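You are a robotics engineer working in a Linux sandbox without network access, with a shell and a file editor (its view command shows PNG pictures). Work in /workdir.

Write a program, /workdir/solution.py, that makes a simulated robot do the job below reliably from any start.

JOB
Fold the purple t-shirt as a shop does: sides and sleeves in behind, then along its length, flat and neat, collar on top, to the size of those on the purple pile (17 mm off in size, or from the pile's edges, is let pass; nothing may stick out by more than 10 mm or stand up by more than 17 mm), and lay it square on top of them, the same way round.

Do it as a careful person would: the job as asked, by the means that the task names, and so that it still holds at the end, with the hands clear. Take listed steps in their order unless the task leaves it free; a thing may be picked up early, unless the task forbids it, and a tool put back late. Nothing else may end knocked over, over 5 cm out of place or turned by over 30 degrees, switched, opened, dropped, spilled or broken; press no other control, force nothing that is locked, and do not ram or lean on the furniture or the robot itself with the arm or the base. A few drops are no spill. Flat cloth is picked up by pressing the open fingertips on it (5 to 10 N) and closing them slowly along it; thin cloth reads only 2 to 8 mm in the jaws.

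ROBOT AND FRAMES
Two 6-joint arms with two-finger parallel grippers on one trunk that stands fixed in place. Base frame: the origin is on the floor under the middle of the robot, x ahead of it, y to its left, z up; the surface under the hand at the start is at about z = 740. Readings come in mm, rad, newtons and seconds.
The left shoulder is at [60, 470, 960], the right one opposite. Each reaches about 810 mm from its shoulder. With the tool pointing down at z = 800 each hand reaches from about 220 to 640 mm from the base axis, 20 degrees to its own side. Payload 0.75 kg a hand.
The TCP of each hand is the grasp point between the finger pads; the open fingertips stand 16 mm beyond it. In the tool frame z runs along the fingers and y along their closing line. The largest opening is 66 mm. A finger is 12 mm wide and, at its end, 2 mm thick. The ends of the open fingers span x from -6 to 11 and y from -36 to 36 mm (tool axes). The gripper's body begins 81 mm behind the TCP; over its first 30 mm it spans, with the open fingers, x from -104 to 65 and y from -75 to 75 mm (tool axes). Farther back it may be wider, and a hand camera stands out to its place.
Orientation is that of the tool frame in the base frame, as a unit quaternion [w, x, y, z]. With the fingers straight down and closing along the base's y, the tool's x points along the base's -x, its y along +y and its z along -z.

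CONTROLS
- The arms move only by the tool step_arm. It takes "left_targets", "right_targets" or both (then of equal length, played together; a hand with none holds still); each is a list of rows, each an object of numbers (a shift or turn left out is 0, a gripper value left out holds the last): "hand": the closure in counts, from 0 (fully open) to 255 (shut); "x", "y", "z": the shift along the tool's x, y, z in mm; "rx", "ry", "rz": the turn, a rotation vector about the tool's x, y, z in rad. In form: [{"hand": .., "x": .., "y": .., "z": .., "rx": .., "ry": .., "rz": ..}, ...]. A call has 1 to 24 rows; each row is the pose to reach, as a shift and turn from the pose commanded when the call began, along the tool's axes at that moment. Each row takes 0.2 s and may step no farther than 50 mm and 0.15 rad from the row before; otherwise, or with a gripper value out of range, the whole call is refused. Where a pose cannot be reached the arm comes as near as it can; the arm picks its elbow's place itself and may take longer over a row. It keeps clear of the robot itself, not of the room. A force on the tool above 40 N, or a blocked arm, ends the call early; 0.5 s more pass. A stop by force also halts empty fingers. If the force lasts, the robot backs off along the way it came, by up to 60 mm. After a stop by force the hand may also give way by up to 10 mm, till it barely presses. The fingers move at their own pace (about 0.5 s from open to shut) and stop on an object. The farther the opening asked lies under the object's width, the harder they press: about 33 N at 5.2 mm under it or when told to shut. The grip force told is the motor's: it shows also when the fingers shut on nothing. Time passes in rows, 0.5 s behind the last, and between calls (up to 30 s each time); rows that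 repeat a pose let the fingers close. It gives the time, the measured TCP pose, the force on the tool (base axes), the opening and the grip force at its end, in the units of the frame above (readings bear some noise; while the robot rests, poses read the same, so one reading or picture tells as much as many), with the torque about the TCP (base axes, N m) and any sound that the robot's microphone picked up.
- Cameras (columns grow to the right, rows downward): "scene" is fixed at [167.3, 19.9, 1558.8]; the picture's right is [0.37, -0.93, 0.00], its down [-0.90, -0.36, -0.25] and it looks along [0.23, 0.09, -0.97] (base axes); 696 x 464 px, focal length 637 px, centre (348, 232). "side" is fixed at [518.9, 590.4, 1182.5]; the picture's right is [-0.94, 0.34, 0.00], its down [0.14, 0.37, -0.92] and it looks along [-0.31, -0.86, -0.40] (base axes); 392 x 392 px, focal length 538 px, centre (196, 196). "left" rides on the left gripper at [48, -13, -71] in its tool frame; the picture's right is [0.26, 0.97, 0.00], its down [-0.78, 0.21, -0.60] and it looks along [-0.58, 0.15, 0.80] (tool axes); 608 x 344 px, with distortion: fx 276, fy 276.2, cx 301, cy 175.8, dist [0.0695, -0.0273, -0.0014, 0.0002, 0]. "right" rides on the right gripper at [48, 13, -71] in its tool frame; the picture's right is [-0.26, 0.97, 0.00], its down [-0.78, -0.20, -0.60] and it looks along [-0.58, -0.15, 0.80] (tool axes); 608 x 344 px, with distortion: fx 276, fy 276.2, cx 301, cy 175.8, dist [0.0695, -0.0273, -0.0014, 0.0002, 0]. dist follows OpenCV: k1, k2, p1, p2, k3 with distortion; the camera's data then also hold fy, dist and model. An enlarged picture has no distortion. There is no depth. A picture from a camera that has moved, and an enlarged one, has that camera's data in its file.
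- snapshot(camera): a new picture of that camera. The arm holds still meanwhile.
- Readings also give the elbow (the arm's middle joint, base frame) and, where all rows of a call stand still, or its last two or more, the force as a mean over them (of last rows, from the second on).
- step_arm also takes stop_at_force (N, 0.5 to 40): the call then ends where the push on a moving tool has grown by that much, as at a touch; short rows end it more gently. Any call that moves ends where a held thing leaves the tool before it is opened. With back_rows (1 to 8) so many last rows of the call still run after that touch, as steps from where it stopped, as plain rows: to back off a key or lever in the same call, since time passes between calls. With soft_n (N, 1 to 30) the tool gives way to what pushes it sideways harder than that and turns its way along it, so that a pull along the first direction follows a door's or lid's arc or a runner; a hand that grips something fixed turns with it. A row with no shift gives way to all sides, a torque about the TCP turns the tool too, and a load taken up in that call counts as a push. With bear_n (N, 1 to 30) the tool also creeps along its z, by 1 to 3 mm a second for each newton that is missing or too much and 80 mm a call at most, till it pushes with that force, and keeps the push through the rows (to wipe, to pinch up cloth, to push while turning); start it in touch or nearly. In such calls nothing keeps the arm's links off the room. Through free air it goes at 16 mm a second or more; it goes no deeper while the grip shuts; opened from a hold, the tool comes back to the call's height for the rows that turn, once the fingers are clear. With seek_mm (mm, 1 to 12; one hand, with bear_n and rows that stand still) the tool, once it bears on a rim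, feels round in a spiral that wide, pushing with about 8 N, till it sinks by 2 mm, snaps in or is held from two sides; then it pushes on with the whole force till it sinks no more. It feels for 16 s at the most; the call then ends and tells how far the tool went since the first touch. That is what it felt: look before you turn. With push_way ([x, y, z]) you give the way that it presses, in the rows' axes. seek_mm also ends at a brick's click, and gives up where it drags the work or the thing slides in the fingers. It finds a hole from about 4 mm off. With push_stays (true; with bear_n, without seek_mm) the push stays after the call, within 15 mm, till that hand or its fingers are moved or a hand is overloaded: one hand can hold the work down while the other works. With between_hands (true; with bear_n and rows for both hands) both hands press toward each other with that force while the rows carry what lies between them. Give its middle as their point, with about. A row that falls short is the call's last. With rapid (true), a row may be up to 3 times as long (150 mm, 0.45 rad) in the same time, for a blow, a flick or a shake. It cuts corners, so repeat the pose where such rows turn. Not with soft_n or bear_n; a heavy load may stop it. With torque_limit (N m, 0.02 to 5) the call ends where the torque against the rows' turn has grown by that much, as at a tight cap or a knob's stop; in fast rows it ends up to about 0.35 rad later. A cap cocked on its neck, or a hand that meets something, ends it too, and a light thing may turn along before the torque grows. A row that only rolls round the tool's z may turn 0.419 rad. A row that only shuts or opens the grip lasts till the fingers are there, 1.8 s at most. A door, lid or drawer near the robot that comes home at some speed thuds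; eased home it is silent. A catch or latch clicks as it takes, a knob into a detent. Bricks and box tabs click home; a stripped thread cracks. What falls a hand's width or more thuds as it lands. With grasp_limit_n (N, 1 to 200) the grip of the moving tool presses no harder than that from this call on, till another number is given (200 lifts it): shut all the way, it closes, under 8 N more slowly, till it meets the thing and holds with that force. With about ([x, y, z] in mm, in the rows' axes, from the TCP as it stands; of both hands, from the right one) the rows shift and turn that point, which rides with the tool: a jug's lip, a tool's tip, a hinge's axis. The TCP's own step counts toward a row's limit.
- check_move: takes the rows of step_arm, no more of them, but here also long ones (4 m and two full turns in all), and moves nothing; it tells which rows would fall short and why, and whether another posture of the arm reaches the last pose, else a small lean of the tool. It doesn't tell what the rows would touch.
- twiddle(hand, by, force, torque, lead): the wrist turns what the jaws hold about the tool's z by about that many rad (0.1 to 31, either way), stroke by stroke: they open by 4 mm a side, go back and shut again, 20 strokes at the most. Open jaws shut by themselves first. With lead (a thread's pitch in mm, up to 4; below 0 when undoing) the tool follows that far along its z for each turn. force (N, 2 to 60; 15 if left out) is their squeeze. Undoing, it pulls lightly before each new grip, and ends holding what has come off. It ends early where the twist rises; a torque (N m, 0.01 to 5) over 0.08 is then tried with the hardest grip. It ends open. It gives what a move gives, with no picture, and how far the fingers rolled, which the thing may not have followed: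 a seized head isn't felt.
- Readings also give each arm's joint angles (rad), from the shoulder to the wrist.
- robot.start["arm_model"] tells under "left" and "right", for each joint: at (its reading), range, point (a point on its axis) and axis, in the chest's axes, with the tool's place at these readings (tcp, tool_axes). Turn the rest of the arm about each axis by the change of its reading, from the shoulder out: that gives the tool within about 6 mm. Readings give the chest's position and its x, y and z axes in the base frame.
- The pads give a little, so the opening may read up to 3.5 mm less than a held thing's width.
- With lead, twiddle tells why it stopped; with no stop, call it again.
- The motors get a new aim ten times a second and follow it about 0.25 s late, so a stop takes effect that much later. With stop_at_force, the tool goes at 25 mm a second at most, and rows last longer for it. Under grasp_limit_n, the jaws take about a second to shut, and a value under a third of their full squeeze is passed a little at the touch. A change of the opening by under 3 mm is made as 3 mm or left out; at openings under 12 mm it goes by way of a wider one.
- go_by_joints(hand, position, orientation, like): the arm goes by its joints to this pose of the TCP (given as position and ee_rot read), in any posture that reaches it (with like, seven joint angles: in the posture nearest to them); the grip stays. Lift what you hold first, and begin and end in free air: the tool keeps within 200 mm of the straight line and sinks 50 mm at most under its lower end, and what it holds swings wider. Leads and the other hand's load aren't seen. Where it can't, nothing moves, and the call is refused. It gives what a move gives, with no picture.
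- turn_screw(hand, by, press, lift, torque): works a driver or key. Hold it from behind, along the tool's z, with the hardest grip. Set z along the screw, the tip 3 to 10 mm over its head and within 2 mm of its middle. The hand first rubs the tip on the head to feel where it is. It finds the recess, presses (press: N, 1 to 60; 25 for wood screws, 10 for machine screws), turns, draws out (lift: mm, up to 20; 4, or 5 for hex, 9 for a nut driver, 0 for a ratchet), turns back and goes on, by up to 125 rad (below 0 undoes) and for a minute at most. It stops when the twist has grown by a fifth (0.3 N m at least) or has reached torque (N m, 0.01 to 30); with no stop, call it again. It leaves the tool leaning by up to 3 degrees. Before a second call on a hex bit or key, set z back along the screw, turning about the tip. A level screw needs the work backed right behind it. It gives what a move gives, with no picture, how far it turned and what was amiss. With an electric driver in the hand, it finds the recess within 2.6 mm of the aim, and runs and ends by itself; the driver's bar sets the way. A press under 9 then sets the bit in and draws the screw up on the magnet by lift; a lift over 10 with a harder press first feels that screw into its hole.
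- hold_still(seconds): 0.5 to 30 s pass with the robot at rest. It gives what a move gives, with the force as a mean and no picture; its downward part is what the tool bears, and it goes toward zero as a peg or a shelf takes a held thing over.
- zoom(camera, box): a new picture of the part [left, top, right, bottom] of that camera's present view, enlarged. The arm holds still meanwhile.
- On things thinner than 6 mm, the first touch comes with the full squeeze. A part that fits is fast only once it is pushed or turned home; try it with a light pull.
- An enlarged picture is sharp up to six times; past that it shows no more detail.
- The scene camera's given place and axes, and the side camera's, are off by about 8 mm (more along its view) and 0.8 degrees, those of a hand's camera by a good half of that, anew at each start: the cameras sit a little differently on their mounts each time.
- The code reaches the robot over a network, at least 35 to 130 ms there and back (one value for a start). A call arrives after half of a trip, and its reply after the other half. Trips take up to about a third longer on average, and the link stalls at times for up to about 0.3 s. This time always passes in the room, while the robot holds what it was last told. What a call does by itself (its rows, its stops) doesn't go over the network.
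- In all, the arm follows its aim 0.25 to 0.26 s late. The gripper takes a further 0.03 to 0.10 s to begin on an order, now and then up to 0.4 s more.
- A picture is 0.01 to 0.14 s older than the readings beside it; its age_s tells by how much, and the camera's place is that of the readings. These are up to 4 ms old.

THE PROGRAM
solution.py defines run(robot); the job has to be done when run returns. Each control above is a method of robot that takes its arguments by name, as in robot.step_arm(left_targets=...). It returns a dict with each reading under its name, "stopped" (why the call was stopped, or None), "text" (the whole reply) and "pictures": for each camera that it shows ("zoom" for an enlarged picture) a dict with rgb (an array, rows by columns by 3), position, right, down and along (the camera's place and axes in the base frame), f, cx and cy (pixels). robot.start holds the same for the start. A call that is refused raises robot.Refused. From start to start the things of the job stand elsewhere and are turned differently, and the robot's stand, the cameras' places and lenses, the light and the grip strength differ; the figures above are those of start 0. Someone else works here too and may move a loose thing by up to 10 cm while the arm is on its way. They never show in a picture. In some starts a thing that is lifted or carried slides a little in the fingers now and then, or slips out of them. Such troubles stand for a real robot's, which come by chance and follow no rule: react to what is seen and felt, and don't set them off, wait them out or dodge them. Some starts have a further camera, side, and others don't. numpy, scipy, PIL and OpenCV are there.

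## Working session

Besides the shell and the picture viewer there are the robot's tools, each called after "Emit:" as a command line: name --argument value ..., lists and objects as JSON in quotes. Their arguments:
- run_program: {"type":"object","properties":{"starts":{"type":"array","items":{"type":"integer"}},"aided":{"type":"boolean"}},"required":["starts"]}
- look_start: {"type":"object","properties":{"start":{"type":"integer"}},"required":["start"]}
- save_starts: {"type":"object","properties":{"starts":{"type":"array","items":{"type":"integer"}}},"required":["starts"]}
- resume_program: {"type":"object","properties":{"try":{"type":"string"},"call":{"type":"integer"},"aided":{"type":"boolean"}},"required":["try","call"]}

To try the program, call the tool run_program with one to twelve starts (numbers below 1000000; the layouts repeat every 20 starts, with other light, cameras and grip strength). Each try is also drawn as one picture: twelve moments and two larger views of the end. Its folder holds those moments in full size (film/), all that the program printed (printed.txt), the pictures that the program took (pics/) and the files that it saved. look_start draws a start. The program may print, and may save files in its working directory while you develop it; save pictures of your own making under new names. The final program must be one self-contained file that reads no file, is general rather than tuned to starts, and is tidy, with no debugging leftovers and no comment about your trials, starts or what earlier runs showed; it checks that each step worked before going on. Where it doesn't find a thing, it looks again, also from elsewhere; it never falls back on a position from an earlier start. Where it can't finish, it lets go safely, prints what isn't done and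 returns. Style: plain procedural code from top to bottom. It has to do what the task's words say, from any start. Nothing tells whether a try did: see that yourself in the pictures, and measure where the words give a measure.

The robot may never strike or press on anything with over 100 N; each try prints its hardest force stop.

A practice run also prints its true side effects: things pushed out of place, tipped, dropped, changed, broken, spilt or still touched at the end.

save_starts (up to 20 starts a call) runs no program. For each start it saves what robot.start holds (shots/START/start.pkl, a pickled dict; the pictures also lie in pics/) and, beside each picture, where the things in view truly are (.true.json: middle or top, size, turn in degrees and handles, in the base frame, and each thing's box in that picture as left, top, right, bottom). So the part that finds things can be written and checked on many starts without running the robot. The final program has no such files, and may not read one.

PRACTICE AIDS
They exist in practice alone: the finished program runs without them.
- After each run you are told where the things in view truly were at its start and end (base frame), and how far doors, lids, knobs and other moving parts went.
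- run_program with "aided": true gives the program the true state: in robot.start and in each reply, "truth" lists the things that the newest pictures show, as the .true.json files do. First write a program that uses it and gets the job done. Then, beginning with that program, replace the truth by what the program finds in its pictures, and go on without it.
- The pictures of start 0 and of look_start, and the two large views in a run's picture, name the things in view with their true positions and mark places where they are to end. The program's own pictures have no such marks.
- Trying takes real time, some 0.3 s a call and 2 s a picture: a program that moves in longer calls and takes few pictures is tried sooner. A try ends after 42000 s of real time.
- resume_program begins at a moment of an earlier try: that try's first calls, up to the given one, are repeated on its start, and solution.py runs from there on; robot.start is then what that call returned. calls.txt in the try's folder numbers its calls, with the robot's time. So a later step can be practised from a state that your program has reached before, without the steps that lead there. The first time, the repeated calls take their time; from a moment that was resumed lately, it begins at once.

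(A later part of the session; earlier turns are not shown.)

```bash
cd /workdir/dev; cat p2_vis.py p4_side.py
```

```text
# ---------------------------------------------------------------- pictures

def lens(pic):
    matrix = np.array([[pic["f"], 0, pic["cx"]], [0, pic.get("fy", pic["f"]), pic["cy"]], [0, 0, 1.0]])
    return matrix, np.array(pic.get("dist", np.zeros(5)), float)


def project(pic, points, place, axes):
    local = (np.array(points, float).reshape(-1, 3) - place) @ axes
    return cv2.projectPoints(local, np.zeros(3), np.zeros(3), *lens(pic))[0].reshape(-1, 2)


def on_plane(pic, pixels, z):
    """Where the pixels' rays meet the level plane at height z (x, y)."""
    if len(pixels) == 0:
        return np.zeros((0, 2))
    flat = cv2.undistortPoints(np.array(pixels, float).reshape(-1, 1, 2), *lens(pic)).reshape(-1, 2)
    rays, place = np.c_[flat, np.ones(len(flat))] @ pic["axes"].T, pic["place"]
    return place[:2] + rays[:, :2] * ((z - place[2]) / np.minimum(rays[:, 2], -1e-3))[:, None]


def colour_masks(pic, darkest=40):
    """Masks of the purple cloth and of the wooden top. The cloth's colour tells the picture's colour cast."""
    rgb = cv2.GaussianBlur(pic["rgb"], (0, 0), 0.8).astype(np.float32) + 4
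    r, g, b = np.moveaxis(rgb, 2, 0)
    purple = (np.log(b / g) > 0.17) & (r > g) & (b > 45)
    if purple.sum() > 500:
        cast = np.median(rgb[purple], 0) / PURPLE
        r, g, b = np.moveaxis(rgb * cast.mean() / cast, 2, 0)
    wood = (np.log(r / b) > np.where(r > 70, 0.15, 0.3)) & (np.log(g / b) > np.where(r > 110, 0.02, 0.08)) & (r > darkest)
    return cv2.morphologyEx(purple.astype(np.uint8), cv2.MORPH_OPEN, np.ones((3, 3))), wood.astype(np.uint8)


def on_table_border(px, wood, shadow):
    """Those pixels that border on the table, or on a shadow so many pixels wide, and not on the picture's rim."""
    inside = np.all((px > 2) & (px < np.array(wood.shape[::-1]) - 3), axis=1)
    return px[inside & (cv2.dilate(wood, np.ones((2 * shadow + 1,) * 2))[px[:, 1], px[:, 0]] > 0)]


def edge_pixels(pic):
    """Pixels of the cloth's outline; where an arm hides it, they are left out."""
    purple, wood = colour_masks(pic)
    contours = cv2.findContours(purple, cv2.RETR_EXTERNAL, cv2.CHAIN_APPROX_NONE)[0]
    contours = [c.reshape(-1, 2) for c in contours if cv2.contourArea(c) > 150]
    return on_table_border(np.vstack(contours), wood, 3) if contours else np.zeros((0, 2))


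def edge_points(pic, z=TABLE + 1):
    return on_plane(pic, edge_pixels(pic), z)


def top_map(pic, z, cell=5.0):
    """Grid over the table: +1 cloth, -1 wood, 0 unseen. Index (i, j) lies at origin + cell * (i, j)."""
    origin = np.array([-100.0, -600.0])
    total = np.zeros((int(1100 / cell), int(1500 / cell)), np.float32)
    purple, wood = colour_masks(pic)
    pixels = np.argwhere(np.ones_like(purple))[:, ::-1]
    index = np.round((on_plane(pic, pixels, z) - origin) / cell).astype(int)
    ok = np.all((index >= 0) & (index < total.shape), axis=1)
    np.add.at(total, tuple(index[ok].T), (purple.astype(np.float32) - wood).ravel()[ok])
    return np.sign(total), origin, cell


def search_shape(pic, polygon, z, turns, around=None):
    """Coarse frame (x, y, degrees) in which the polygon covers most cloth and least wood, anywhere or near a place."""
    grid, origin, cell = top_map(pic, z)
    if around is not None:
        grid[np.linalg.norm(origin + cell * np.moveaxis(np.indices(grid.shape), 0, 2) - around, axis=2) > 260] = -1
    grid[grid < 0] = -2
    best = (-np.inf, None)
    for turn in turns:
        corners = to_base([0, 0, turn], polygon) / cell
        low = np.floor(corners.min(0))
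        stamp = np.zeros(np.ceil(corners.max(0) - low).astype(int) + 1, np.float32)
        cv2.fillPoly(stamp, [np.round(corners - low).astype(np.int32)[:, ::-1]], 1.0)
        score = cv2.matchTemplate(grid, stamp, cv2.TM_CCORR) / stamp.sum()
        at = np.unravel_index(score.argmax(), score.shape)
        if score[at] > best[0]:
            best = (score[at], np.r_[origin + cell * (at - low), turn])
    return best[1]


def fit_shape(points, polygon, frame, part=None, gates=(40, 18, 8)):
    """Refines the frame so that the polygon lies on the edge points (those in the given part of it).
    Returns the frame, or None where too little of the outline is seen."""
    guess = frame = np.array(frame, float)
    for gate in gates:
        local = to_frame(frame, points)
        near = np.abs(outline_distance(local, polygon)) < gate if len(points) else np.zeros(0, bool)
        if part is not None:
            near &= part(local)
        if near.sum() < 60:
            return None
        used = points[near][::max(1, near.sum() // 200)]
        frame = frame + least_squares(
            lambda step: np.r_[outline_distance(to_frame(frame + step, used), polygon), 0.05 * (frame + step - guess)],
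            np.zeros(3), loss="soft_l1", f_scale=2.0).x
    return frame


def corner_near(points, expected, direction, radius=45):
    """The edge point farthest along the azimuth near the expected corner; None if there is no edge."""
    points = points[np.linalg.norm(points - expected, axis=1) < radius]
    if len(points) < 10:
        return None
    reach = points @ unit(direction)
    log("corner", points[reach > reach.max() - 2].mean(0) - expected)  #D
    return points[reach > reach.max() - 2].mean(0)


def side_line(points, frame, side, span, band=(55, 135)):
    """Line |y|(x), in the frame, of the edge on that side (+1 left, -1 right) within span; None if unseen."""
    x, y = (to_frame(frame, points) * [1, side]).T
    near = (x > span[0]) & (x < span[1]) & (y > band[0]) & (y < band[1])
    return fit_line(x[near], y[near]) if near.sum() >= 25 else None


def middle_line(points, frame, span):
    """The frame moved onto the middle between the two side edges, and the half width as a line; None if unseen."""
    for band in ((55, 135), (70, 118)):
        left, right = (side_line(points, frame, side, span, band) for side in (1, -1))
        if left is None or right is None:
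            return None
        slope, offset = (left - right) / 2
        frame = np.r_[to_base(frame, [0, offset]), frame[2] + np.degrees(slope)]
    return frame, (left + right) / 2


def end_of(points, frame, span, across, percentile=50):
    """Place along the frame's x of the edge within span, judged where |y| is within across; None if unseen."""
    x, y = to_frame(frame, points).T
    near = (x > span[0]) & (x < span[1]) & (np.abs(y) >= across[0]) & (np.abs(y) < across[1])
    return np.percentile(x[near], percentile) if near.sum() >= 12 else None


def collar_of(points, frame, expected, slack=35):
    """Place along the frame's x of the collar's tips, from as much of the neck and the shoulders as is seen."""
    x, y = to_frame(frame, points).T
    tips = x + COLLAR_X - np.interp(np.abs(y), HALF_SHIRT[:4:-1, 1], HALF_SHIRT[:4:-1, 0])
    near = (np.abs(y) < 78) & (np.abs(tips - expected) < slack)
    return np.median(tips[near]) if near.sum() >= 12 else None


def shade_of(pic):
    """A measure that is low on the grippers, which are darker and greyer than the cloth and the wood."""
    rgb = cv2.GaussianBlur(pic["rgb"], (0, 0), 0.8).astype(np.float32)
    return 2 * np.ptp(rgb, axis=2) + rgb.max(2)


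def fingertip_in(pic, expected, pointing, radius=48):
    """Where the picture shows the tip of a finger that points along the azimuth; None if there is none.
    It is looked for around the expected point, at that height."""
    frame = np.r_[expected[:2], pointing]
    local = np.moveaxis(np.indices((2 * radius, 2 * radius)), 0, 2).reshape(-1, 2) - radius
    pixels = project(pic, np.c_[to_base(frame, local), np.full(len(local), expected[2])], pic["place"], pic["axes"])
    window = cv2.remap(shade_of(pic), pixels.reshape(2 * radius, 2 * radius, 2).astype(np.float32), None, cv2.INTER_LINEAR)
    finger, ground = np.percentile(window[:radius // 2], 12), np.percentile(window[-radius // 2:], 30)
    dark = cv2.morphologyEx((window < 0.55 * finger + 0.45 * ground).astype(np.uint8), cv2.MORPH_OPEN, np.ones((4, 4)))
    count, labels, stats, _ = cv2.connectedComponentsWithStats(dark)
    if count < 2 or finger > 0.75 * ground:
        return None
    points = np.argwhere(labels == 1 + stats[1:, 4].argmax()) - radius
    end = points[:, 0].max()
    return to_base(frame, [end, points[points[:, 0] > end - 12, 1].mean()]) if end < radius - 3 else None

# ---------------------------------------------------------------- folding the sides in

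HEM_X = 244.0        # nearest that an upright hand may come to the robot's trunk
PINCH_Y = 74.0       # a hem corner this far across is in reach of the other side's upright hand
FOLD_AT = {-1: (244.0, -33.0), 1: (250.0, 17.0)}   # where the middle of the hem lies while that side is folded


def slide(robot, hand, point, shift, closing):
    """Presses the open fingertips on the shirt and slides it over the table."""
    way = shift / np.linalg.norm(shift)
    far = max((point, point + shift), key=lambda p: np.linalg.norm(p - SHOULDER[hand][:2]))
    outward = bearing(far - SHOULDER[hand][:2])
    if np.linalg.norm(far - SHOULDER[hand][:2]) > 565:
        closing = outward + 90
    axes = leaning(hand, [*far, TABLE - 6], closing % 180, outward)
    move(robot, {hand: ([*point, 800], axes, 66)}, {hand: ([*point, 762],)},
         {hand: ([*point, TABLE + 3 - 8 * give(hand, point)],), "rows": 3})
    start = tip_of(hand)
    move(robot, shifted([hand], np.r_[shift + 18 * way, 0]), step=22)
    make_up(robot, {hand: start + np.r_[shift + 3 * way, 0]}, tolerance=7)
    move(robot, shifted([hand], np.r_[-12 * way, 30]), shifted([hand], np.r_[-20 * way, 90]))
    withdraw(robot, [hand])


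def pinch(robot, grips, least_gap=0.7):
    """Pinches up the cloth at its edge: one fingertip on the cloth, the other on the table beside it.
    A grip has the place on the edge, a function that finds it among edge points, the closing azimuth (outward),
    depth and axes. Returns how far from where it was expected each hand found its place."""
    def middle(grip, place):
        return place + unit(grip["outward"]) * (5 - grip["depth"] / 2)

    def look_from_above(places, height):
        move(robot, *[{hand: ([*middle(g, places[hand]), z], g["axes"], 66) for hand, g in grips.items()}
                      for z in (height, 768)])
        found = {hand: g["find"](edge_points(picture(robot, hand))) for hand, g in grips.items()}
        if any(place is None for place in found.values()):
            raise Slipped("the shirt's edge was not where it seemed to be")
        return found

    offsets, found = {}, {hand: g["place"] for hand, g in grips.items()}
    for attempt in range(3):
        # A soft arm sinks when it moves sideways, so a large correction is made from higher up.
        expected, found = found, look_from_above(found, 795 if attempt else 815)
        if max(np.linalg.norm(found[hand] - expected[hand]) for hand in grips) > 10:
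            found = look_from_above(found, 800)
        offsets = {**{hand: found[hand] - g["place"] for hand, g in grips.items()}, **offsets}
        spots = {hand: middle(g, found[hand]) for hand, g in grips.items()}
        move(robot, {**{hand: ([*spots[hand], 756], None, g["depth"] + 10) for hand, g in grips.items()}, "rows": 3})
        move(robot, {**{hand: ([*(AIM[hand][0][:2] + spot - tip_of(hand)[:2]), TABLE - 11 * give(hand, spot)],)
                        for hand, spot in spots.items()}, "rows": 3})
        lack = {hand: 4 + (8 + 2 * attempt) * give(hand, spot) - (tip_of(hand) - AIM[hand][0])[2] for hand, spot in spots.items()}
        lack = {hand: min(mm, 10) if mm > 0 else min(mm + 4, 0) for hand, mm in lack.items()}
        if max(map(abs, lack.values())) > 1.5:
            move(robot, {hand: (AIM[hand][0] - [0, 0, mm],) for hand, mm in lack.items()})
        move(robot, {**{hand: (AIM[hand][0] - np.r_[unit(g["outward"]) * (g["depth"] / 4 + 1.5), 0], None, 0)
                        for hand, g in grips.items()}, "rows": 4}, {"rows": 2}, grasp_limit_n=30)
        grips = {hand: {**g, "depth": g["depth"] + 3} for hand, g in grips.items()
                 if NOW[hand + "_finger_gap"] < (0.7 if attempt else least_gap)}
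        if not grips:
            return offsets
        log("again", *grips)  #D
        move(robot, {**{hand: (AIM[hand][0] + [0, 0, 10], None, g["depth"] + 10) for hand, g in grips.items()}, "rows": 3},
             shifted(grips, [0, 0, 45]))
    raise Slipped("a pinch came up empty")


def let_go(robot, hands, way):
    """Opens the jaws a little and takes them off the cloth, along the way and up."""
    near, far = {}, {}
    for hand in hands:
        tip, axes, _ = AIM[hand]
        near[hand] = (tip + np.r_[3 * way, 12], None, 24)
        clear = tip + np.r_[12 * way, 80]
        inward = (SHOULDER[hand] - clear) * [1, 1, 0]
        far[hand] = (clear + inward / np.linalg.norm(inward) * np.clip(stretch(hand, clear, axes) - 574, 0, 30),)
    move(robot, {**near, "rows": 2}, {**far, "rows": 3})


def bring_in_reach(robot, frame, creases, side):
    """Slides the shirt until the hand from the other side can pinch this side's hem corner.
    Returns the shirt's frame, the corners of its hem and sleeve on this side, and whether each is in view."""
    for slides in range(4):
        frame, points = locate_shirt(robot, creases, frame)
        corners, in_view = shirt_corners(points, frame, side)
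        shift = np.array([HEM_X, side * PINCH_Y]) - corners[0]
        if (-24 < shift[0] < 12 and -10 < side * shift[1] < 40) or slides == 3:
            return frame, corners, in_view
        shift = [max(shift[0], min(shift[0] + 15, 0)), shift[1] - 5 * side * bool(creases)] * np.ones(2)
        if creases:
            flap = to_base(frame, [225, side * (50 - np.polyval(creases[-side], 225))])
            slide(robot, HANDS[side > 0], flap, shift, 90 + frame[2])
        else:
            slide(robot, HANDS[side > 0], to_base(frame, [235, 0]) + 135 * shift / np.linalg.norm(shift), shift, bearing(shift))
        frame = frame + [*shift, 0]
        mark(robot, "slid")  #D


def flap_ways(lifts, shares):
    """Ways along arches; each lift has its two ends (fingertip points), the rotations there and a relative height."""
    ways = []
    for share in shares:
        done, way = (1 - np.cos(np.pi * share)) / 2, {}
        for hand, (start, end, first, last, height) in lifts.items():
            span = np.linalg.norm((end - start)[:2])
            rise = min(height * span / 2 * np.sin(np.pi * share), 8 + 1.3 * span * done)
            way[hand] = (start + done * (end - start) + [0, 0, rise], blend(first, last, done))
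        ways.append(way)
    return ways


def fold_side(robot, frame, creases, side, wanted):
    """Folds one side with its sleeve onto the back, along the wanted line |y|(x). The hand of that side
    takes the sleeve, the other one the hem. Returns the shirt's frame and the crease as they came out."""
    sleeve, hem = HANDS[::side]
    mirror = np.array([1, side])
    frame, corners, in_view = bring_in_reach(robot, frame, creases, side)
    turn = side * frame[2]
    grips = {hem: dict(place=corners[0], find=lambda points: corner_near(points, corners[0], side * (135 + turn)),
                       outward=side * (120 + turn), depth=25, axes=facing(120 + turn, side=side)),
             sleeve: dict(place=corners[1], find=lambda points: corner_near(points, corners[1], side * (75 + turn)),
                          outward=side * (75 + turn), depth=16,
                          axes=leaning(sleeve, [*corners[1], 730], 75 + turn, turn - 15, side=side))}
    offsets = pinch(robot, grips)
    offsets = {hem: offsets[hem] * in_view[0], sleeve: offsets[sleeve] * in_view[1]}
    held = {hem: HEM_CORNER - 23 * unit(120), sleeve: SLEEVE_CORNER - 14 * unit(75)}

    # Draw the shirt toward this side, from where both hands reach the whole way over.
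    frame = np.array([FOLD_AT[side][0], FOLD_AT[side][1] - 7 * side, 1.1 * side])
    starts = {hand: np.r_[to_base(frame, held[hand] * mirror) + 0.7 * offsets[hand], 750] for hand in grips}
    starts[sleeve][0] += 6
    starts[hem][0] = max(starts[hem][0], FOLD_AT[side][0] + 7)
    log('starts', *starts.values())  #D
    first = {hem: leaning(hem, starts[hem], 95, 95, side=side), sleeve: facing(75, 22, 72, side=side)}
    move(robot, {hand: ([*tip_of(hand)[:2], 750],) for hand in grips},
         {hand: (starts[hand], first[hand]) for hand in grips}, step=28)
    make_up(robot, starts)
    if not all(holds(hand) for hand in grips):
        raise Slipped("the cloth slipped out of the fingers")
    beside_flap = lambda points: side * points[:, 1] < 55
    frame, _ = locate_shirt(robot, creases, frame, beside_flap)
    mark(robot, "dragged")  #D

    ends = {}
    for hand, spare, z in ((hem, 1, 759), (sleeve, 14, 764)) if creases else ((hem, -3, 759), (sleeve, 16.5, 760)):
        x, y = held[hand]
        now = tip_of(hand)[:2]
        across = side * (2 * (np.polyval(wanted, x) + spare) - y) - to_frame(frame, now - 0.5 * offsets[hand])[1]
        ends[hand] = np.r_[now + across * unit(frame[2] + 90) + abs(across) * wanted[0] * 0.7 * unit(frame[2]), z]
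    last = {hem: leaning(hem, ends[hem], 85, 93, least=25, side=side),
            sleeve: leaning(sleeve, ends[sleeve], 85, -32, least=15, side=side)}
    lifts = {hand: (starts[hand] - [0, 0, 4], ends[hand], first[hand], last[hand], height)
             for hand, height in ((hem, 0.85), (sleeve, 0.75))}
    ways = flap_ways(lifts, np.arange(13) / 12)
    move(robot, *ways[1:], step=30)
    if not all(holds(hand) for hand in grips):
        move(robot, *ways[-2::-1], step=30)
        raise Slipped("the cloth slipped out of the fingers")
    mark(robot, "fixed")  #D
    let_go(robot, grips, np.array([0, -side]))
    withdraw(robot)
    frame, points = locate_shirt(robot, creases, frame, beside_flap)
    crease = side_line(points, frame, side, (10, 420))
    mark(robot, "side")  #D
    if crease is None or abs(np.polyval(crease - wanted, 150)) > 25:
        raise Failed("a side did not stay folded")
    log("folded", np.polyval(crease, [0, 215, 430]), np.polyval(wanted, [0, 215, 430]))  #D
    return frame, crease
```

```bash
cd /workdir/dev; cat p5_len.py p6_look.py p7_run.py; cat mk.sh; cat var.py dbg.py insp.py | head -120
```

```text
# ---------------------------------------------------------------- folding it along its length

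STRIP = 439.0        # from the hem to the collar's tips, once the sides are folded in
HEM_DEPTH = 38.0     # how far the inner finger stands on the cloth when the hem is pinched
HEM_HELD = 29.0      # how far from the hem's edge the jaws then hold it
DRAWN_TO = 150.0     # the hem is drawn this near, over the robot's trunk, to bring the collar in reach


def hem_grip(frame, half, side):
    """A pinch on the hem, in the middle of that side's flap; the hand leans outward to make room for the other."""
    def find(points):
        edge = side_line(points, frame, side, (8, 70), (half - 24, half + 24))
        if edge is None:
            return None
        y = np.polyval(edge, 30) - 27
        x = end_of(points[side * to_frame(frame, points)[:, 1] > 0], frame, (-26, 26), (y - 14, y + 14))
        log("hem", side, x, y, half - 27)  #D
        return None if x is None else to_base(frame, [x, side * y])

    closing = 150 + side * frame[2]
    return dict(place=to_base(frame, [0, side * (half - 27)]), find=find, outward=side * closing, depth=HEM_DEPTH,
                axes=facing(closing, 30, closing + 90, side=side))


def hem_axes(turn, side, forward):
    """Rotation of a hand that carries the hem, its wrist tipped toward the collar by so many degrees."""
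    return (Rot.from_euler("yz", [forward, turn], degrees=True).as_matrix()
            @ facing(175, 30 + forward / 3, 265, side=side))


def locate_strip(robot, frame, creases):
    """Frame (the middle of the hem) and half width at the hem of the shirt with its sides folded in."""
    frame, points = locate_shirt(robot, creases, frame)
    seen = middle_line(points, frame, (30, 400))
    hem = seen and end_of(points, seen[0], (-40, 50), (0, 75))
    if hem is None:
        raise Failed("the sides do not lie folded in")
    frame, half = seen
    log("strip", frame, np.polyval(half, [0, 215, 430]) * 2, hem)  #D
    return np.r_[to_base(frame, [hem, 0]), frame[2]], np.polyval(half, 30)


def fold_length(robot, frame, creases, length, offset):
    """Takes the hem with both hands, draws the shirt closer and lays the hem behind the collar, offset to one side.
    Returns about where the packet lies: its middle and the direction of its collar."""
    frame, half = locate_strip(robot, frame, creases)
    offsets = pinch(robot, {hand: hem_grip(frame, half, side) for hand, side in SIGN.items()}, 3.0)
    held = {hand: to_frame(frame, tip_of(hand)[:2] - offsets[hand]) for hand in HANDS}
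    log("held", *held.values(), *offsets.values())  #D
    short = np.clip(2 * (length + 10) - STRIP, 8, 45)
    free = (STRIP - short) / 2 + 4 - HEM_HELD
    apex = TABLE + 0.87 * free

    def way(x, z, forward):
        sideways = offset * max(forward, 0) / 15
        return {hand: ([*(to_base(frame, [x, held[hand][1] + 6 * side + sideways]) + 0.7 * offsets[hand]), z],
                       hem_axes(frame[2], side, forward)) for hand, side in SIGN.items()}

    back = to_frame(frame, [DRAWN_TO, frame[1]])[0]
    move(robot, shifted(HANDS, [6, 0, 35]), way(HEM_HELD + 10, TABLE + 0.7 * free, -5), way(0, apex - 10, -5), step=30)
    move(robot, way(back, apex, -5), step=30)
    mark(robot, "drawn")  #D
    points = scene_edges(robot, TABLE + 5)
    expected = back + STRIP - 0.53 * free
    collar = collar_of(points, frame, expected, 60) or expected
    frame = (middle_line(points, frame, (collar - 170, collar - 35)) or [frame])[0]
    collar = collar_of(points, frame, collar) or collar
    log("drawn", frame, collar, expected, len(points))  #D

    end = collar - short - HEM_HELD
    foot = end - free
    move(robot, way(foot, apex, 0), step=30)
    move(robot, *[way(foot + share * free, TABLE + 22 + height * (apex - TABLE - 22), 15 * share)
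                  for share, height in ((0.25, 0.92), (0.55, 0.64), (0.8, 0.32), (1, 0))], step=25)
    make_up(robot, {hand: pose[0] for hand, pose in way(end, TABLE + 22, 15).items()}, (1, 1, 1), tolerance=4)
    move(robot, {**{hand: (AIM[hand][0] + [0, 0, 3], None, 24) for hand in HANDS}, "rows": 2})
    move(robot, way(end + 25, AIM["left"][0][2] + 6, 6), way(end + 15, 850, 0), step=20)
    withdraw(robot)
    return np.r_[to_base(frame, [collar - length / 2, 0]), frame[2]]


def locate_packet(robot, guess, length):
    """Frame and size of the folded shirt on the table."""
    box = np.array([(-1, -1), (-1, 1), (1, 1), (1, -1)]) * [length / 2, 90]
    for attempt in range(3):
        pic = picture(robot, "scene")
        if attempt:
            guess = search_shape(pic, box, TABLE + 8, guess[2] + np.arange(-24, 25, 4), around=guess[:2])
        found = measure_packet(edge_points(pic, TABLE + 8), guess, length)
        if found:
            mark(robot, "packet")  #D
            log("packet", *found)  #D
            return found
        stand_aside(robot, attempt)
    raise Failed("the fold along the length did not come out")


def press_crease(robot, packet, size):
    """Sets the springy fold along the length by pressing the open fingertips on it, from end to end."""
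    for hand, side in SIGN.items():
        for across in (size[1] / 2 - 27, 21):
            spot = to_base(packet, [9 - size[0] / 2, side * across])
            axes = leaning(hand, [*spot, TABLE], 90 + packet[2], bearing(spot - SHOULDER[hand][:2]))
            move(robot, {hand: ([*spot, 805], axes, 32)}, {hand: ([*spot, 785],)},
                 {hand: ([*spot, TABLE + 4 - 9 * give(hand, spot)],), "rows": 3}, {"rows": 1},
                 {hand: ([*spot, 805],), "rows": 2})
        withdraw(robot, [hand])


# ---------------------------------------------------------------- finding the pile

PILE_TOP = 782.0
PILE_EDGE = 774.0   # height of the rounded edges of the pile's top shirt
MODEL = {}          # per hand: the arm's model
OFFSETS = {}        # per hand: how far its joints and its camera's mount are turned from their readings


def posture(hand, angles):
    """The joints' axes (directions and points), the fingertip point and the tool rotation at these joint readings."""
    model = MODEL[hand]
    turn, shift, lines = np.array(NOW["chest axes"], float).T, np.array(NOW["chest position"], float), []
    for axis, point, at, angle in zip(model["axis"], model["point"], model["at"], angles):
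        axis, point = turn @ axis / max(np.linalg.norm(axis), 1e-9), turn @ point + shift
        lines.append((axis, point))
        step = Rot.from_rotvec(axis * (angle - at)).as_matrix()
        turn, shift = step @ turn, point + step @ (shift - point)
    axes = turn @ np.array(model["tool_axes"]).T
    directions, points = np.moveaxis(lines, 0, 1)
    tip = turn @ model["tcp"] + shift + TIP * axes[:, 2]
    return dict(tip=tip, tool=axes, turns=directions, shifts=np.cross(directions, tip - points))


def aim_for(hand, tip, axes):
    """The pose to command so that the fingers truly come to this one."""
    angles = np.array(NOW[hand + "_joint angles"], float)
    for _ in range(15):
        arm = posture(hand, angles)
        miss = np.r_[tip - arm["tip"], WRIST * Rot.from_matrix(axes @ arm["tool"].T).as_rotvec()]
        effect = np.c_[arm["shifts"], WRIST * arm["turns"]]
        step = np.linalg.solve(effect @ effect.T + 400 * np.eye(7), effect @ miss)
        angles += step / max(1, np.abs(step).max() / 0.35)
    offsets = OFFSETS[hand][:7]
    return tip - offsets @ arm["shifts"], Rot.from_rotvec(-offsets @ arm["turns"]).as_matrix() @ axes


def corrected(pic, offsets):
    """The hand camera's picture with the place and axes that follow from the offsets."""
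    turn = Rot.from_rotvec(offsets[:7] @ pic["turns"] + pic["axes"] @ offsets[7:]).as_matrix()
    place = pic["tip"] + offsets[:7] @ pic["shifts"] + turn @ (pic["place"] - pic["tip"])
    return {**pic, "place": place, "axes": turn @ pic["axes"]}


def finger_mask(pic, hand):
    """Mask of the open fingers, with a margin, in a picture of their hand's camera."""
    mask = np.zeros(pic["rgb"].shape[:2], np.uint8)
    finger = np.array([(x, y, z) for z, xs, ys in ((TIP + 1, (-5, 7), (32, 36)), (-42, (-22, 18), (32, 54)))
                       for x in xs for y in ys])
    for side in (1, -1):
        corners = project(pic, finger * [1, side, 1], MOUNT[hand], pic["tool"].T @ pic["axes"])
        cv2.fillConvexPoly(mask, cv2.convexHull(corners.astype(np.int32)), 1)
    return cv2.dilate(mask, np.ones((7, 7)))


def pile_in(pic, side):
    """The largest patch of cloth on that side that has the size of a folded shirt:
    the pixels of its outline and print, and its rough frame. None if there is none."""
    purple, wood = colour_masks(pic, darkest=18)
    wood[pic["fingers"] > 0] = 0
    _, labels, stats, _ = cv2.connectedComponentsWithStats(purple)
    for label in 1 + np.argsort(-stats[1:, 4])[:4]:
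        contours = cv2.findContours((labels == label).astype(np.uint8), cv2.RETR_LIST, cv2.CHAIN_APPROX_NONE)[0]
        px = np.vstack(contours).reshape(-1, 2)
        middle, size, turn = cv2.minAreaRect(on_plane(pic, px, PILE_EDGE).astype(np.float32))
        if side * middle[1] > 250 and 130 < min(size) and max(size) < 300:
            return on_table_border(px, wood, 3), np.r_[middle, (turn + 45) % 90 - 45]
    return None


def measure_packet(points, frame, length=None):
    """Frame (middle and direction of the collar) and size of a folded shirt from its edge points; None if unseen.
    Where its length is given, the collar need not be in view."""
    for _ in range(2):
        seen = middle_line(points, frame, (-85, 70))
        if seen is None:
            return None
        frame, half = seen
        fold, collar = end_of(points, frame, (-150, -95), (0, 65), 35), collar_of(points, frame, 112)
        if fold is None or (collar is None and length is None):
            return None
        collar = fold + length if collar is None else collar
        middle = (fold + collar) / 2
        frame = np.r_[to_base(frame, [middle, 0]), frame[2]]
    return frame, np.array([collar - fold, 2 * np.polyval(half, middle)])


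def look_at(robot, place, side, toward=180, tilt=25, height=320):
    """A picture from the hand on that side, taken from nearly straight above the place."""
    hand = HANDS[side < 0]
    axes = facing(toward - 105, tilt, toward, side=side)
    sight = axes @ [-0.49, 0.125 * side, 0.87]
    lead = sight[:2] / -sight[2] * height
    lead *= min(1, 75 / np.linalg.norm(lead))
    tip = np.r_[place[:2] - lead, PILE_TOP + height] - axes @ (MOUNT[hand] - [0, 0, TIP])
    move(robot, {hand: (tip, axes, 66)})
    pic = {**picture(robot, hand), **posture(hand, NOW[hand + "_joint angles"])}
    return {**pic, "fingers": finger_mask(pic, hand)}


def fit_offsets(pics, piles):
    """The offsets with which the pictures, taken in unlike postures, agree on the pile."""
    spread = np.radians([0.01, 0.6, 0.01, 0.6, 2.5, 2.5, 2.5, 0.4, 0.4, 0.4])
    box = np.array([(-100, -85), (-100, 85), (100, 85), (100, -85)])
    boxes = [project(pic, np.c_[to_base(frame, box), [PILE_EDGE] * 4], pic["place"], pic["axes"])
             for pic, (_, frame) in zip(pics, piles)]

    def roughly(x):
        places = np.array([on_plane(corrected(pic, x * spread), px, PILE_EDGE) for pic, px in zip(pics, boxes)])
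        return np.r_[(places - places.mean(0)).ravel() / 4, x]

    def finely(x):
        first, *others = [on_plane(corrected(pic, x * spread), px, PILE_EDGE + 2) for pic, (px, _) in zip(pics, piles)]
        apart = cKDTree(first).query(np.vstack([points[::max(1, len(points) // 150)] for points in others]))[0]
        return np.r_[apart * 100 / np.sqrt(first.var(0).sum()), 3 * x]

    x = least_squares(roughly, np.zeros(10), loss="soft_l1").x
    for scale in (5, 2):
        x = least_squares(finely, x, bounds=(-6, 6), loss="cauchy", f_scale=scale, max_nfev=25).x
    log("fit", np.degrees(x * spread), np.median(finely(x)[:-10]))  #D
    return x * spread


def measure_pile(pic, side):
    """Frame and size of the pile in a picture from above; None if it is not wholly seen."""
    pic = corrected(pic, OFFSETS[HANDS[side < 0]])
    seen = pile_in(pic, side)
    return seen and measure_packet(on_plane(pic, seen[0], PILE_EDGE), seen[1])


def find_pile(robot):
    """Looks for the pile on both sides of the shirt, then from several postures, which also tells how far
    that hand truly is from its readings. Returns the pile's frame, its shirts' size and its side."""
    for side, x, y in ((1, 370, 455), (1, 440, 340), (1, 370, 600), (-1, 310, 400)):
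        hand = HANDS[side < 0]
        pics = [look_at(robot, np.array([x, side * y]), side, tilt=22, height=365)]
        seen = pile_in(pics[0], side)
        if seen is not None:
            rough = seen[1]
            across = 90 + side * rough[2]
            for view in ((180, 25, 320), (180, 30, 250), (across, 30, 290), (across, 58, 290), (across, 58, 230)):
                pics.append(look_at(robot, rough, side, *view))
            pics = [pic for pic in pics[1:] + pics[:1] if pile_in(pic, side)]
            OFFSETS[hand] = fit_offsets(pics, [pile_in(pic, side) for pic in pics])
            found = measure_pile(pics[0], side) if len(pics) > 3 else None
            if found:
                log("pile", *found, len(pics))  #D
                withdraw(robot, [hand])
                return *found, side
        withdraw(robot, [hand])
    raise Failed("the pile was not found")


def pile_reach(pic, pile, side):
    """How far from the pile's middle its cloth reaches, to each of the four sides; None if it is not seen."""
    pic = corrected(pic, OFFSETS[HANDS[side < 0]])
    seen = pile_in(pic, side)
    if seen is None or len(seen[0]) < 20:
        return None
    points = to_frame(pile, on_plane(pic, seen[0], PILE_TOP))
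    return np.percentile(np.c_[points, -points], 98, axis=0)


def pile_again(robot, pile, side):
    """The pile's frame, side and reach now; if it is not where it was, it is looked for anew."""
    for _ in range(3):
        pic = look_at(robot, pile, side)
        found = measure_pile(pic, side)
        log("again", *(found or []))  #D
        if found and np.abs(found[0] - pile).max() < 7:
            withdraw(robot)
            return pile, side, pile_reach(pic, pile, side)
        pile, _, side = find_pile(robot)
    raise Failed("the pile could not be placed")


# ---------------------------------------------------------------- the job

def run(robot):
    NOW.update(robot.start)
    MODEL.update(robot.start["arm_model"])
    for hand in HANDS:
        AIM[hand] = [*tool_pose(hand), 66]
    to_do = ["folding the sides in", "folding the shirt along its length", "laying it square on the pile"]
    try:
        frame = survey(robot)
        pile, size, side = find_pile(robot)

        # The pile's rounded edges make its shirts look smaller than they are. The hem is folded a little
        # narrower than the shoulders, so that it stays hidden behind them.
        length, width = size + [4, 7]
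        taper = V("taper", 12) / SHOULDER_X
        wanted = np.array([taper, width / 2 - taper * (SHOULDER_X - 95)])
        creases = {}
        frame, creases[-1] = with_retries(robot, fold_side, frame, creases, -1, wanted)
        frame, creases[1] = with_retries(robot, fold_side, frame, creases, 1, 2 * wanted - creases[-1])
        to_do.pop(0)

        packet = with_retries(robot, fold_length, frame, creases, length, V("offset", 8) * side)
        packet, made = locate_packet(robot, packet, length)
        press_crease(robot, packet, made)
        to_do.pop(0)

        pile, side, reach = pile_again(robot, pile, side)
        with_retries(robot, turn_onto_pile, packet, length, pile, side)
        inspect(robot, pile, "before")  #D
        pat_down(robot, pile, side)
        inspect(robot, pile, "after")  #D
        check_pile(robot, pile, side, reach)
        print("The shirt lies folded on the pile.")
    except (Failed, robot.Refused) as trouble:
        log("FAILED", traceback.format_exc())  #D
        print(f"Not done: {', '.join(to_do)} ({trouble}).")
        try:
            put_down(robot)
        except (Failed, robot.Refused):
            print("The hands could not be taken clear.")
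#!/bin/bash
cd /workdir/dev
if [ "$1" = final ]; then cat p[1-7]_*.py | grep -v '#D$' > ../solution.py
else cat p[1-7]_*.py insp.py keys.py var.py dbg.py > ../solution.py; fi
python3 -m py_compile ../solution.py; date
VARIANTS = {}

import pickle, sys, traceback
DRY = False
LOG = []
OUT = open("out.txt", "w")
VAR = {}
def V(name, default): return VAR.get(name, default)
def fmt(a):
    if isinstance(a, str): return a
    try: return str(np.round(np.array(a, float), 1).tolist())
    except Exception: return str(a)
def log(*a): print(*map(fmt, a), file=OUT, flush=True)
def trace(part):
    who = [f.name for f in traceback.extract_stack()[:-2] if f.name not in ('<module>', 'run', '_run')][-2:]
    o = f"  t={NOW['time']:.1f} {'>'.join(who)}"
    for h in part[0]:
        o += f" | {h[0]} {fmt(tip_of(h))} e={fmt(tip_of(h)-part[-1][h][0])} F={np.round(NOW[h+'_ft_force']).astype(int).tolist()} g={NOW[h+'_finger_gap']}"
    if NOW['stopped'] and 'as was asked' in NOW['stopped']: o += ' TOUCH'
    elif NOW['stopped']: o += ' STOP ' + NOW['stopped'][:90]; print('STOP', NOW['time'], who, NOW['stopped'][:70])
    if 'out of reach' in NOW['text']: o += ' SHORT ' + str([v for k, v in NOW.items() if 'out of reach' in k])[:200]; print('SHORT', NOW['time'], who)
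    print(o, file=OUT, flush=True)
class Wrap:
    def __init__(s, r): s.r = r; s.start = r.start; s.Refused = r.Refused; s.tag = ''; s.truth = r.start.get('truth', [])
    def __getattr__(s, n):
        def f(**k):
            r = getattr(s.r, n)(**k); s.truth = r.get('truth', s.truth)
            tag = s.tag or [x.name for x in traceback.extract_stack()[:-1] if x.name not in ('picture', '_picture', 'scene_edges', '<dictcomp>')][-1]
            LOG.append((tag, dict(r), {h: list(AIM[h]) for h in AIM})); return r
        return f
_picture = picture
def picture(robot, camera):
    p = _picture(robot, camera)
    if LOG: LOG[-1][1]['pictures'] = {camera: p}
    return p
def mark(robot, tag, *hands, scene=True):
    robot.tag = tag
    cams = list(hands) + (['side'] if scene and V('side', 0) else []) + (['scene'] if scene else [])
    for c in cams:
        p = picture(robot, c); LOG[-1][1]['pictures'] = {c: p}
    robot.tag = ''
    t = [t for t in robot.truth if t['name'] == 'purple t-shirt']
    if t and scene: log('#' + tag, 'own', [c[:2] for c in t[0]['own_corners']], 'neck', t[0]['neck'], 'top', t[0]['top_z'], 'c', t[0]['centre'], 'corners', [c[:2] for c in t[0]['corners']])
PILES = {2:(455,488,21),19:(457,440,15),0:(380,494,31),1:(449,488,2),3:(357,418,-18),4:(319,380,22),5:(416,475,-28),6:(321,401,-4),7:(378,486,19),8:(398,431,-3),9:(361,522,15),10:(385,513,8),11:(330,419,31),12:(360,439,-17),13:(389,455,-8),14:(461,506,18),15:(385,490,10),16:(376,406,18),17:(306,505,-5),18:(463,511,11)}
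def top_z(robot): return [t['top_z'] for t in robot.truth if t['name'] == 'purple t-shirt']
def state(robot, tag):
    if not robot.truth: return
    if not any(t['name'].startswith('folded') for t in robot.truth): log('#' + tag, 'top', top_z(robot)); return
    p = [t for t in robot.truth if t['name'].startswith('folded') and t['centre'][2] > 760]
    log('#' + tag, 'top', top_z(robot), 'pile', *[[*t['centre'], t['yaw']] for t in p])
def true_pile(robot): return np.array(PILES[VAR['start']], float)
_run = run
def run(robot):
    VAR['start'] = which(robot)
    VAR.update(VARIANTS.get(VAR['start'], {}))
    try: _run(Wrap(robot))
    except Failed as e: print('FAILED', e); log('FAILED', traceback.format_exc())
    finally:
        if not DRY: pickle.dump(LOG, open('log.pkl', 'wb'))


def inspect(robot, pile, tag):
    """Debug: view from above."""
    move(robot, {"left": ([*AIM["left"][0][:2], max(AIM["left"][0][2], 900)],)})
    keep = list(AIM["left"])
    look_at(robot, pile + [0, -12, 0], 1, 180, 22, 350); mark(robot, tag, "left", scene=False); state(robot, tag)
    if tag == "before": move(robot, {"left": keep})
```

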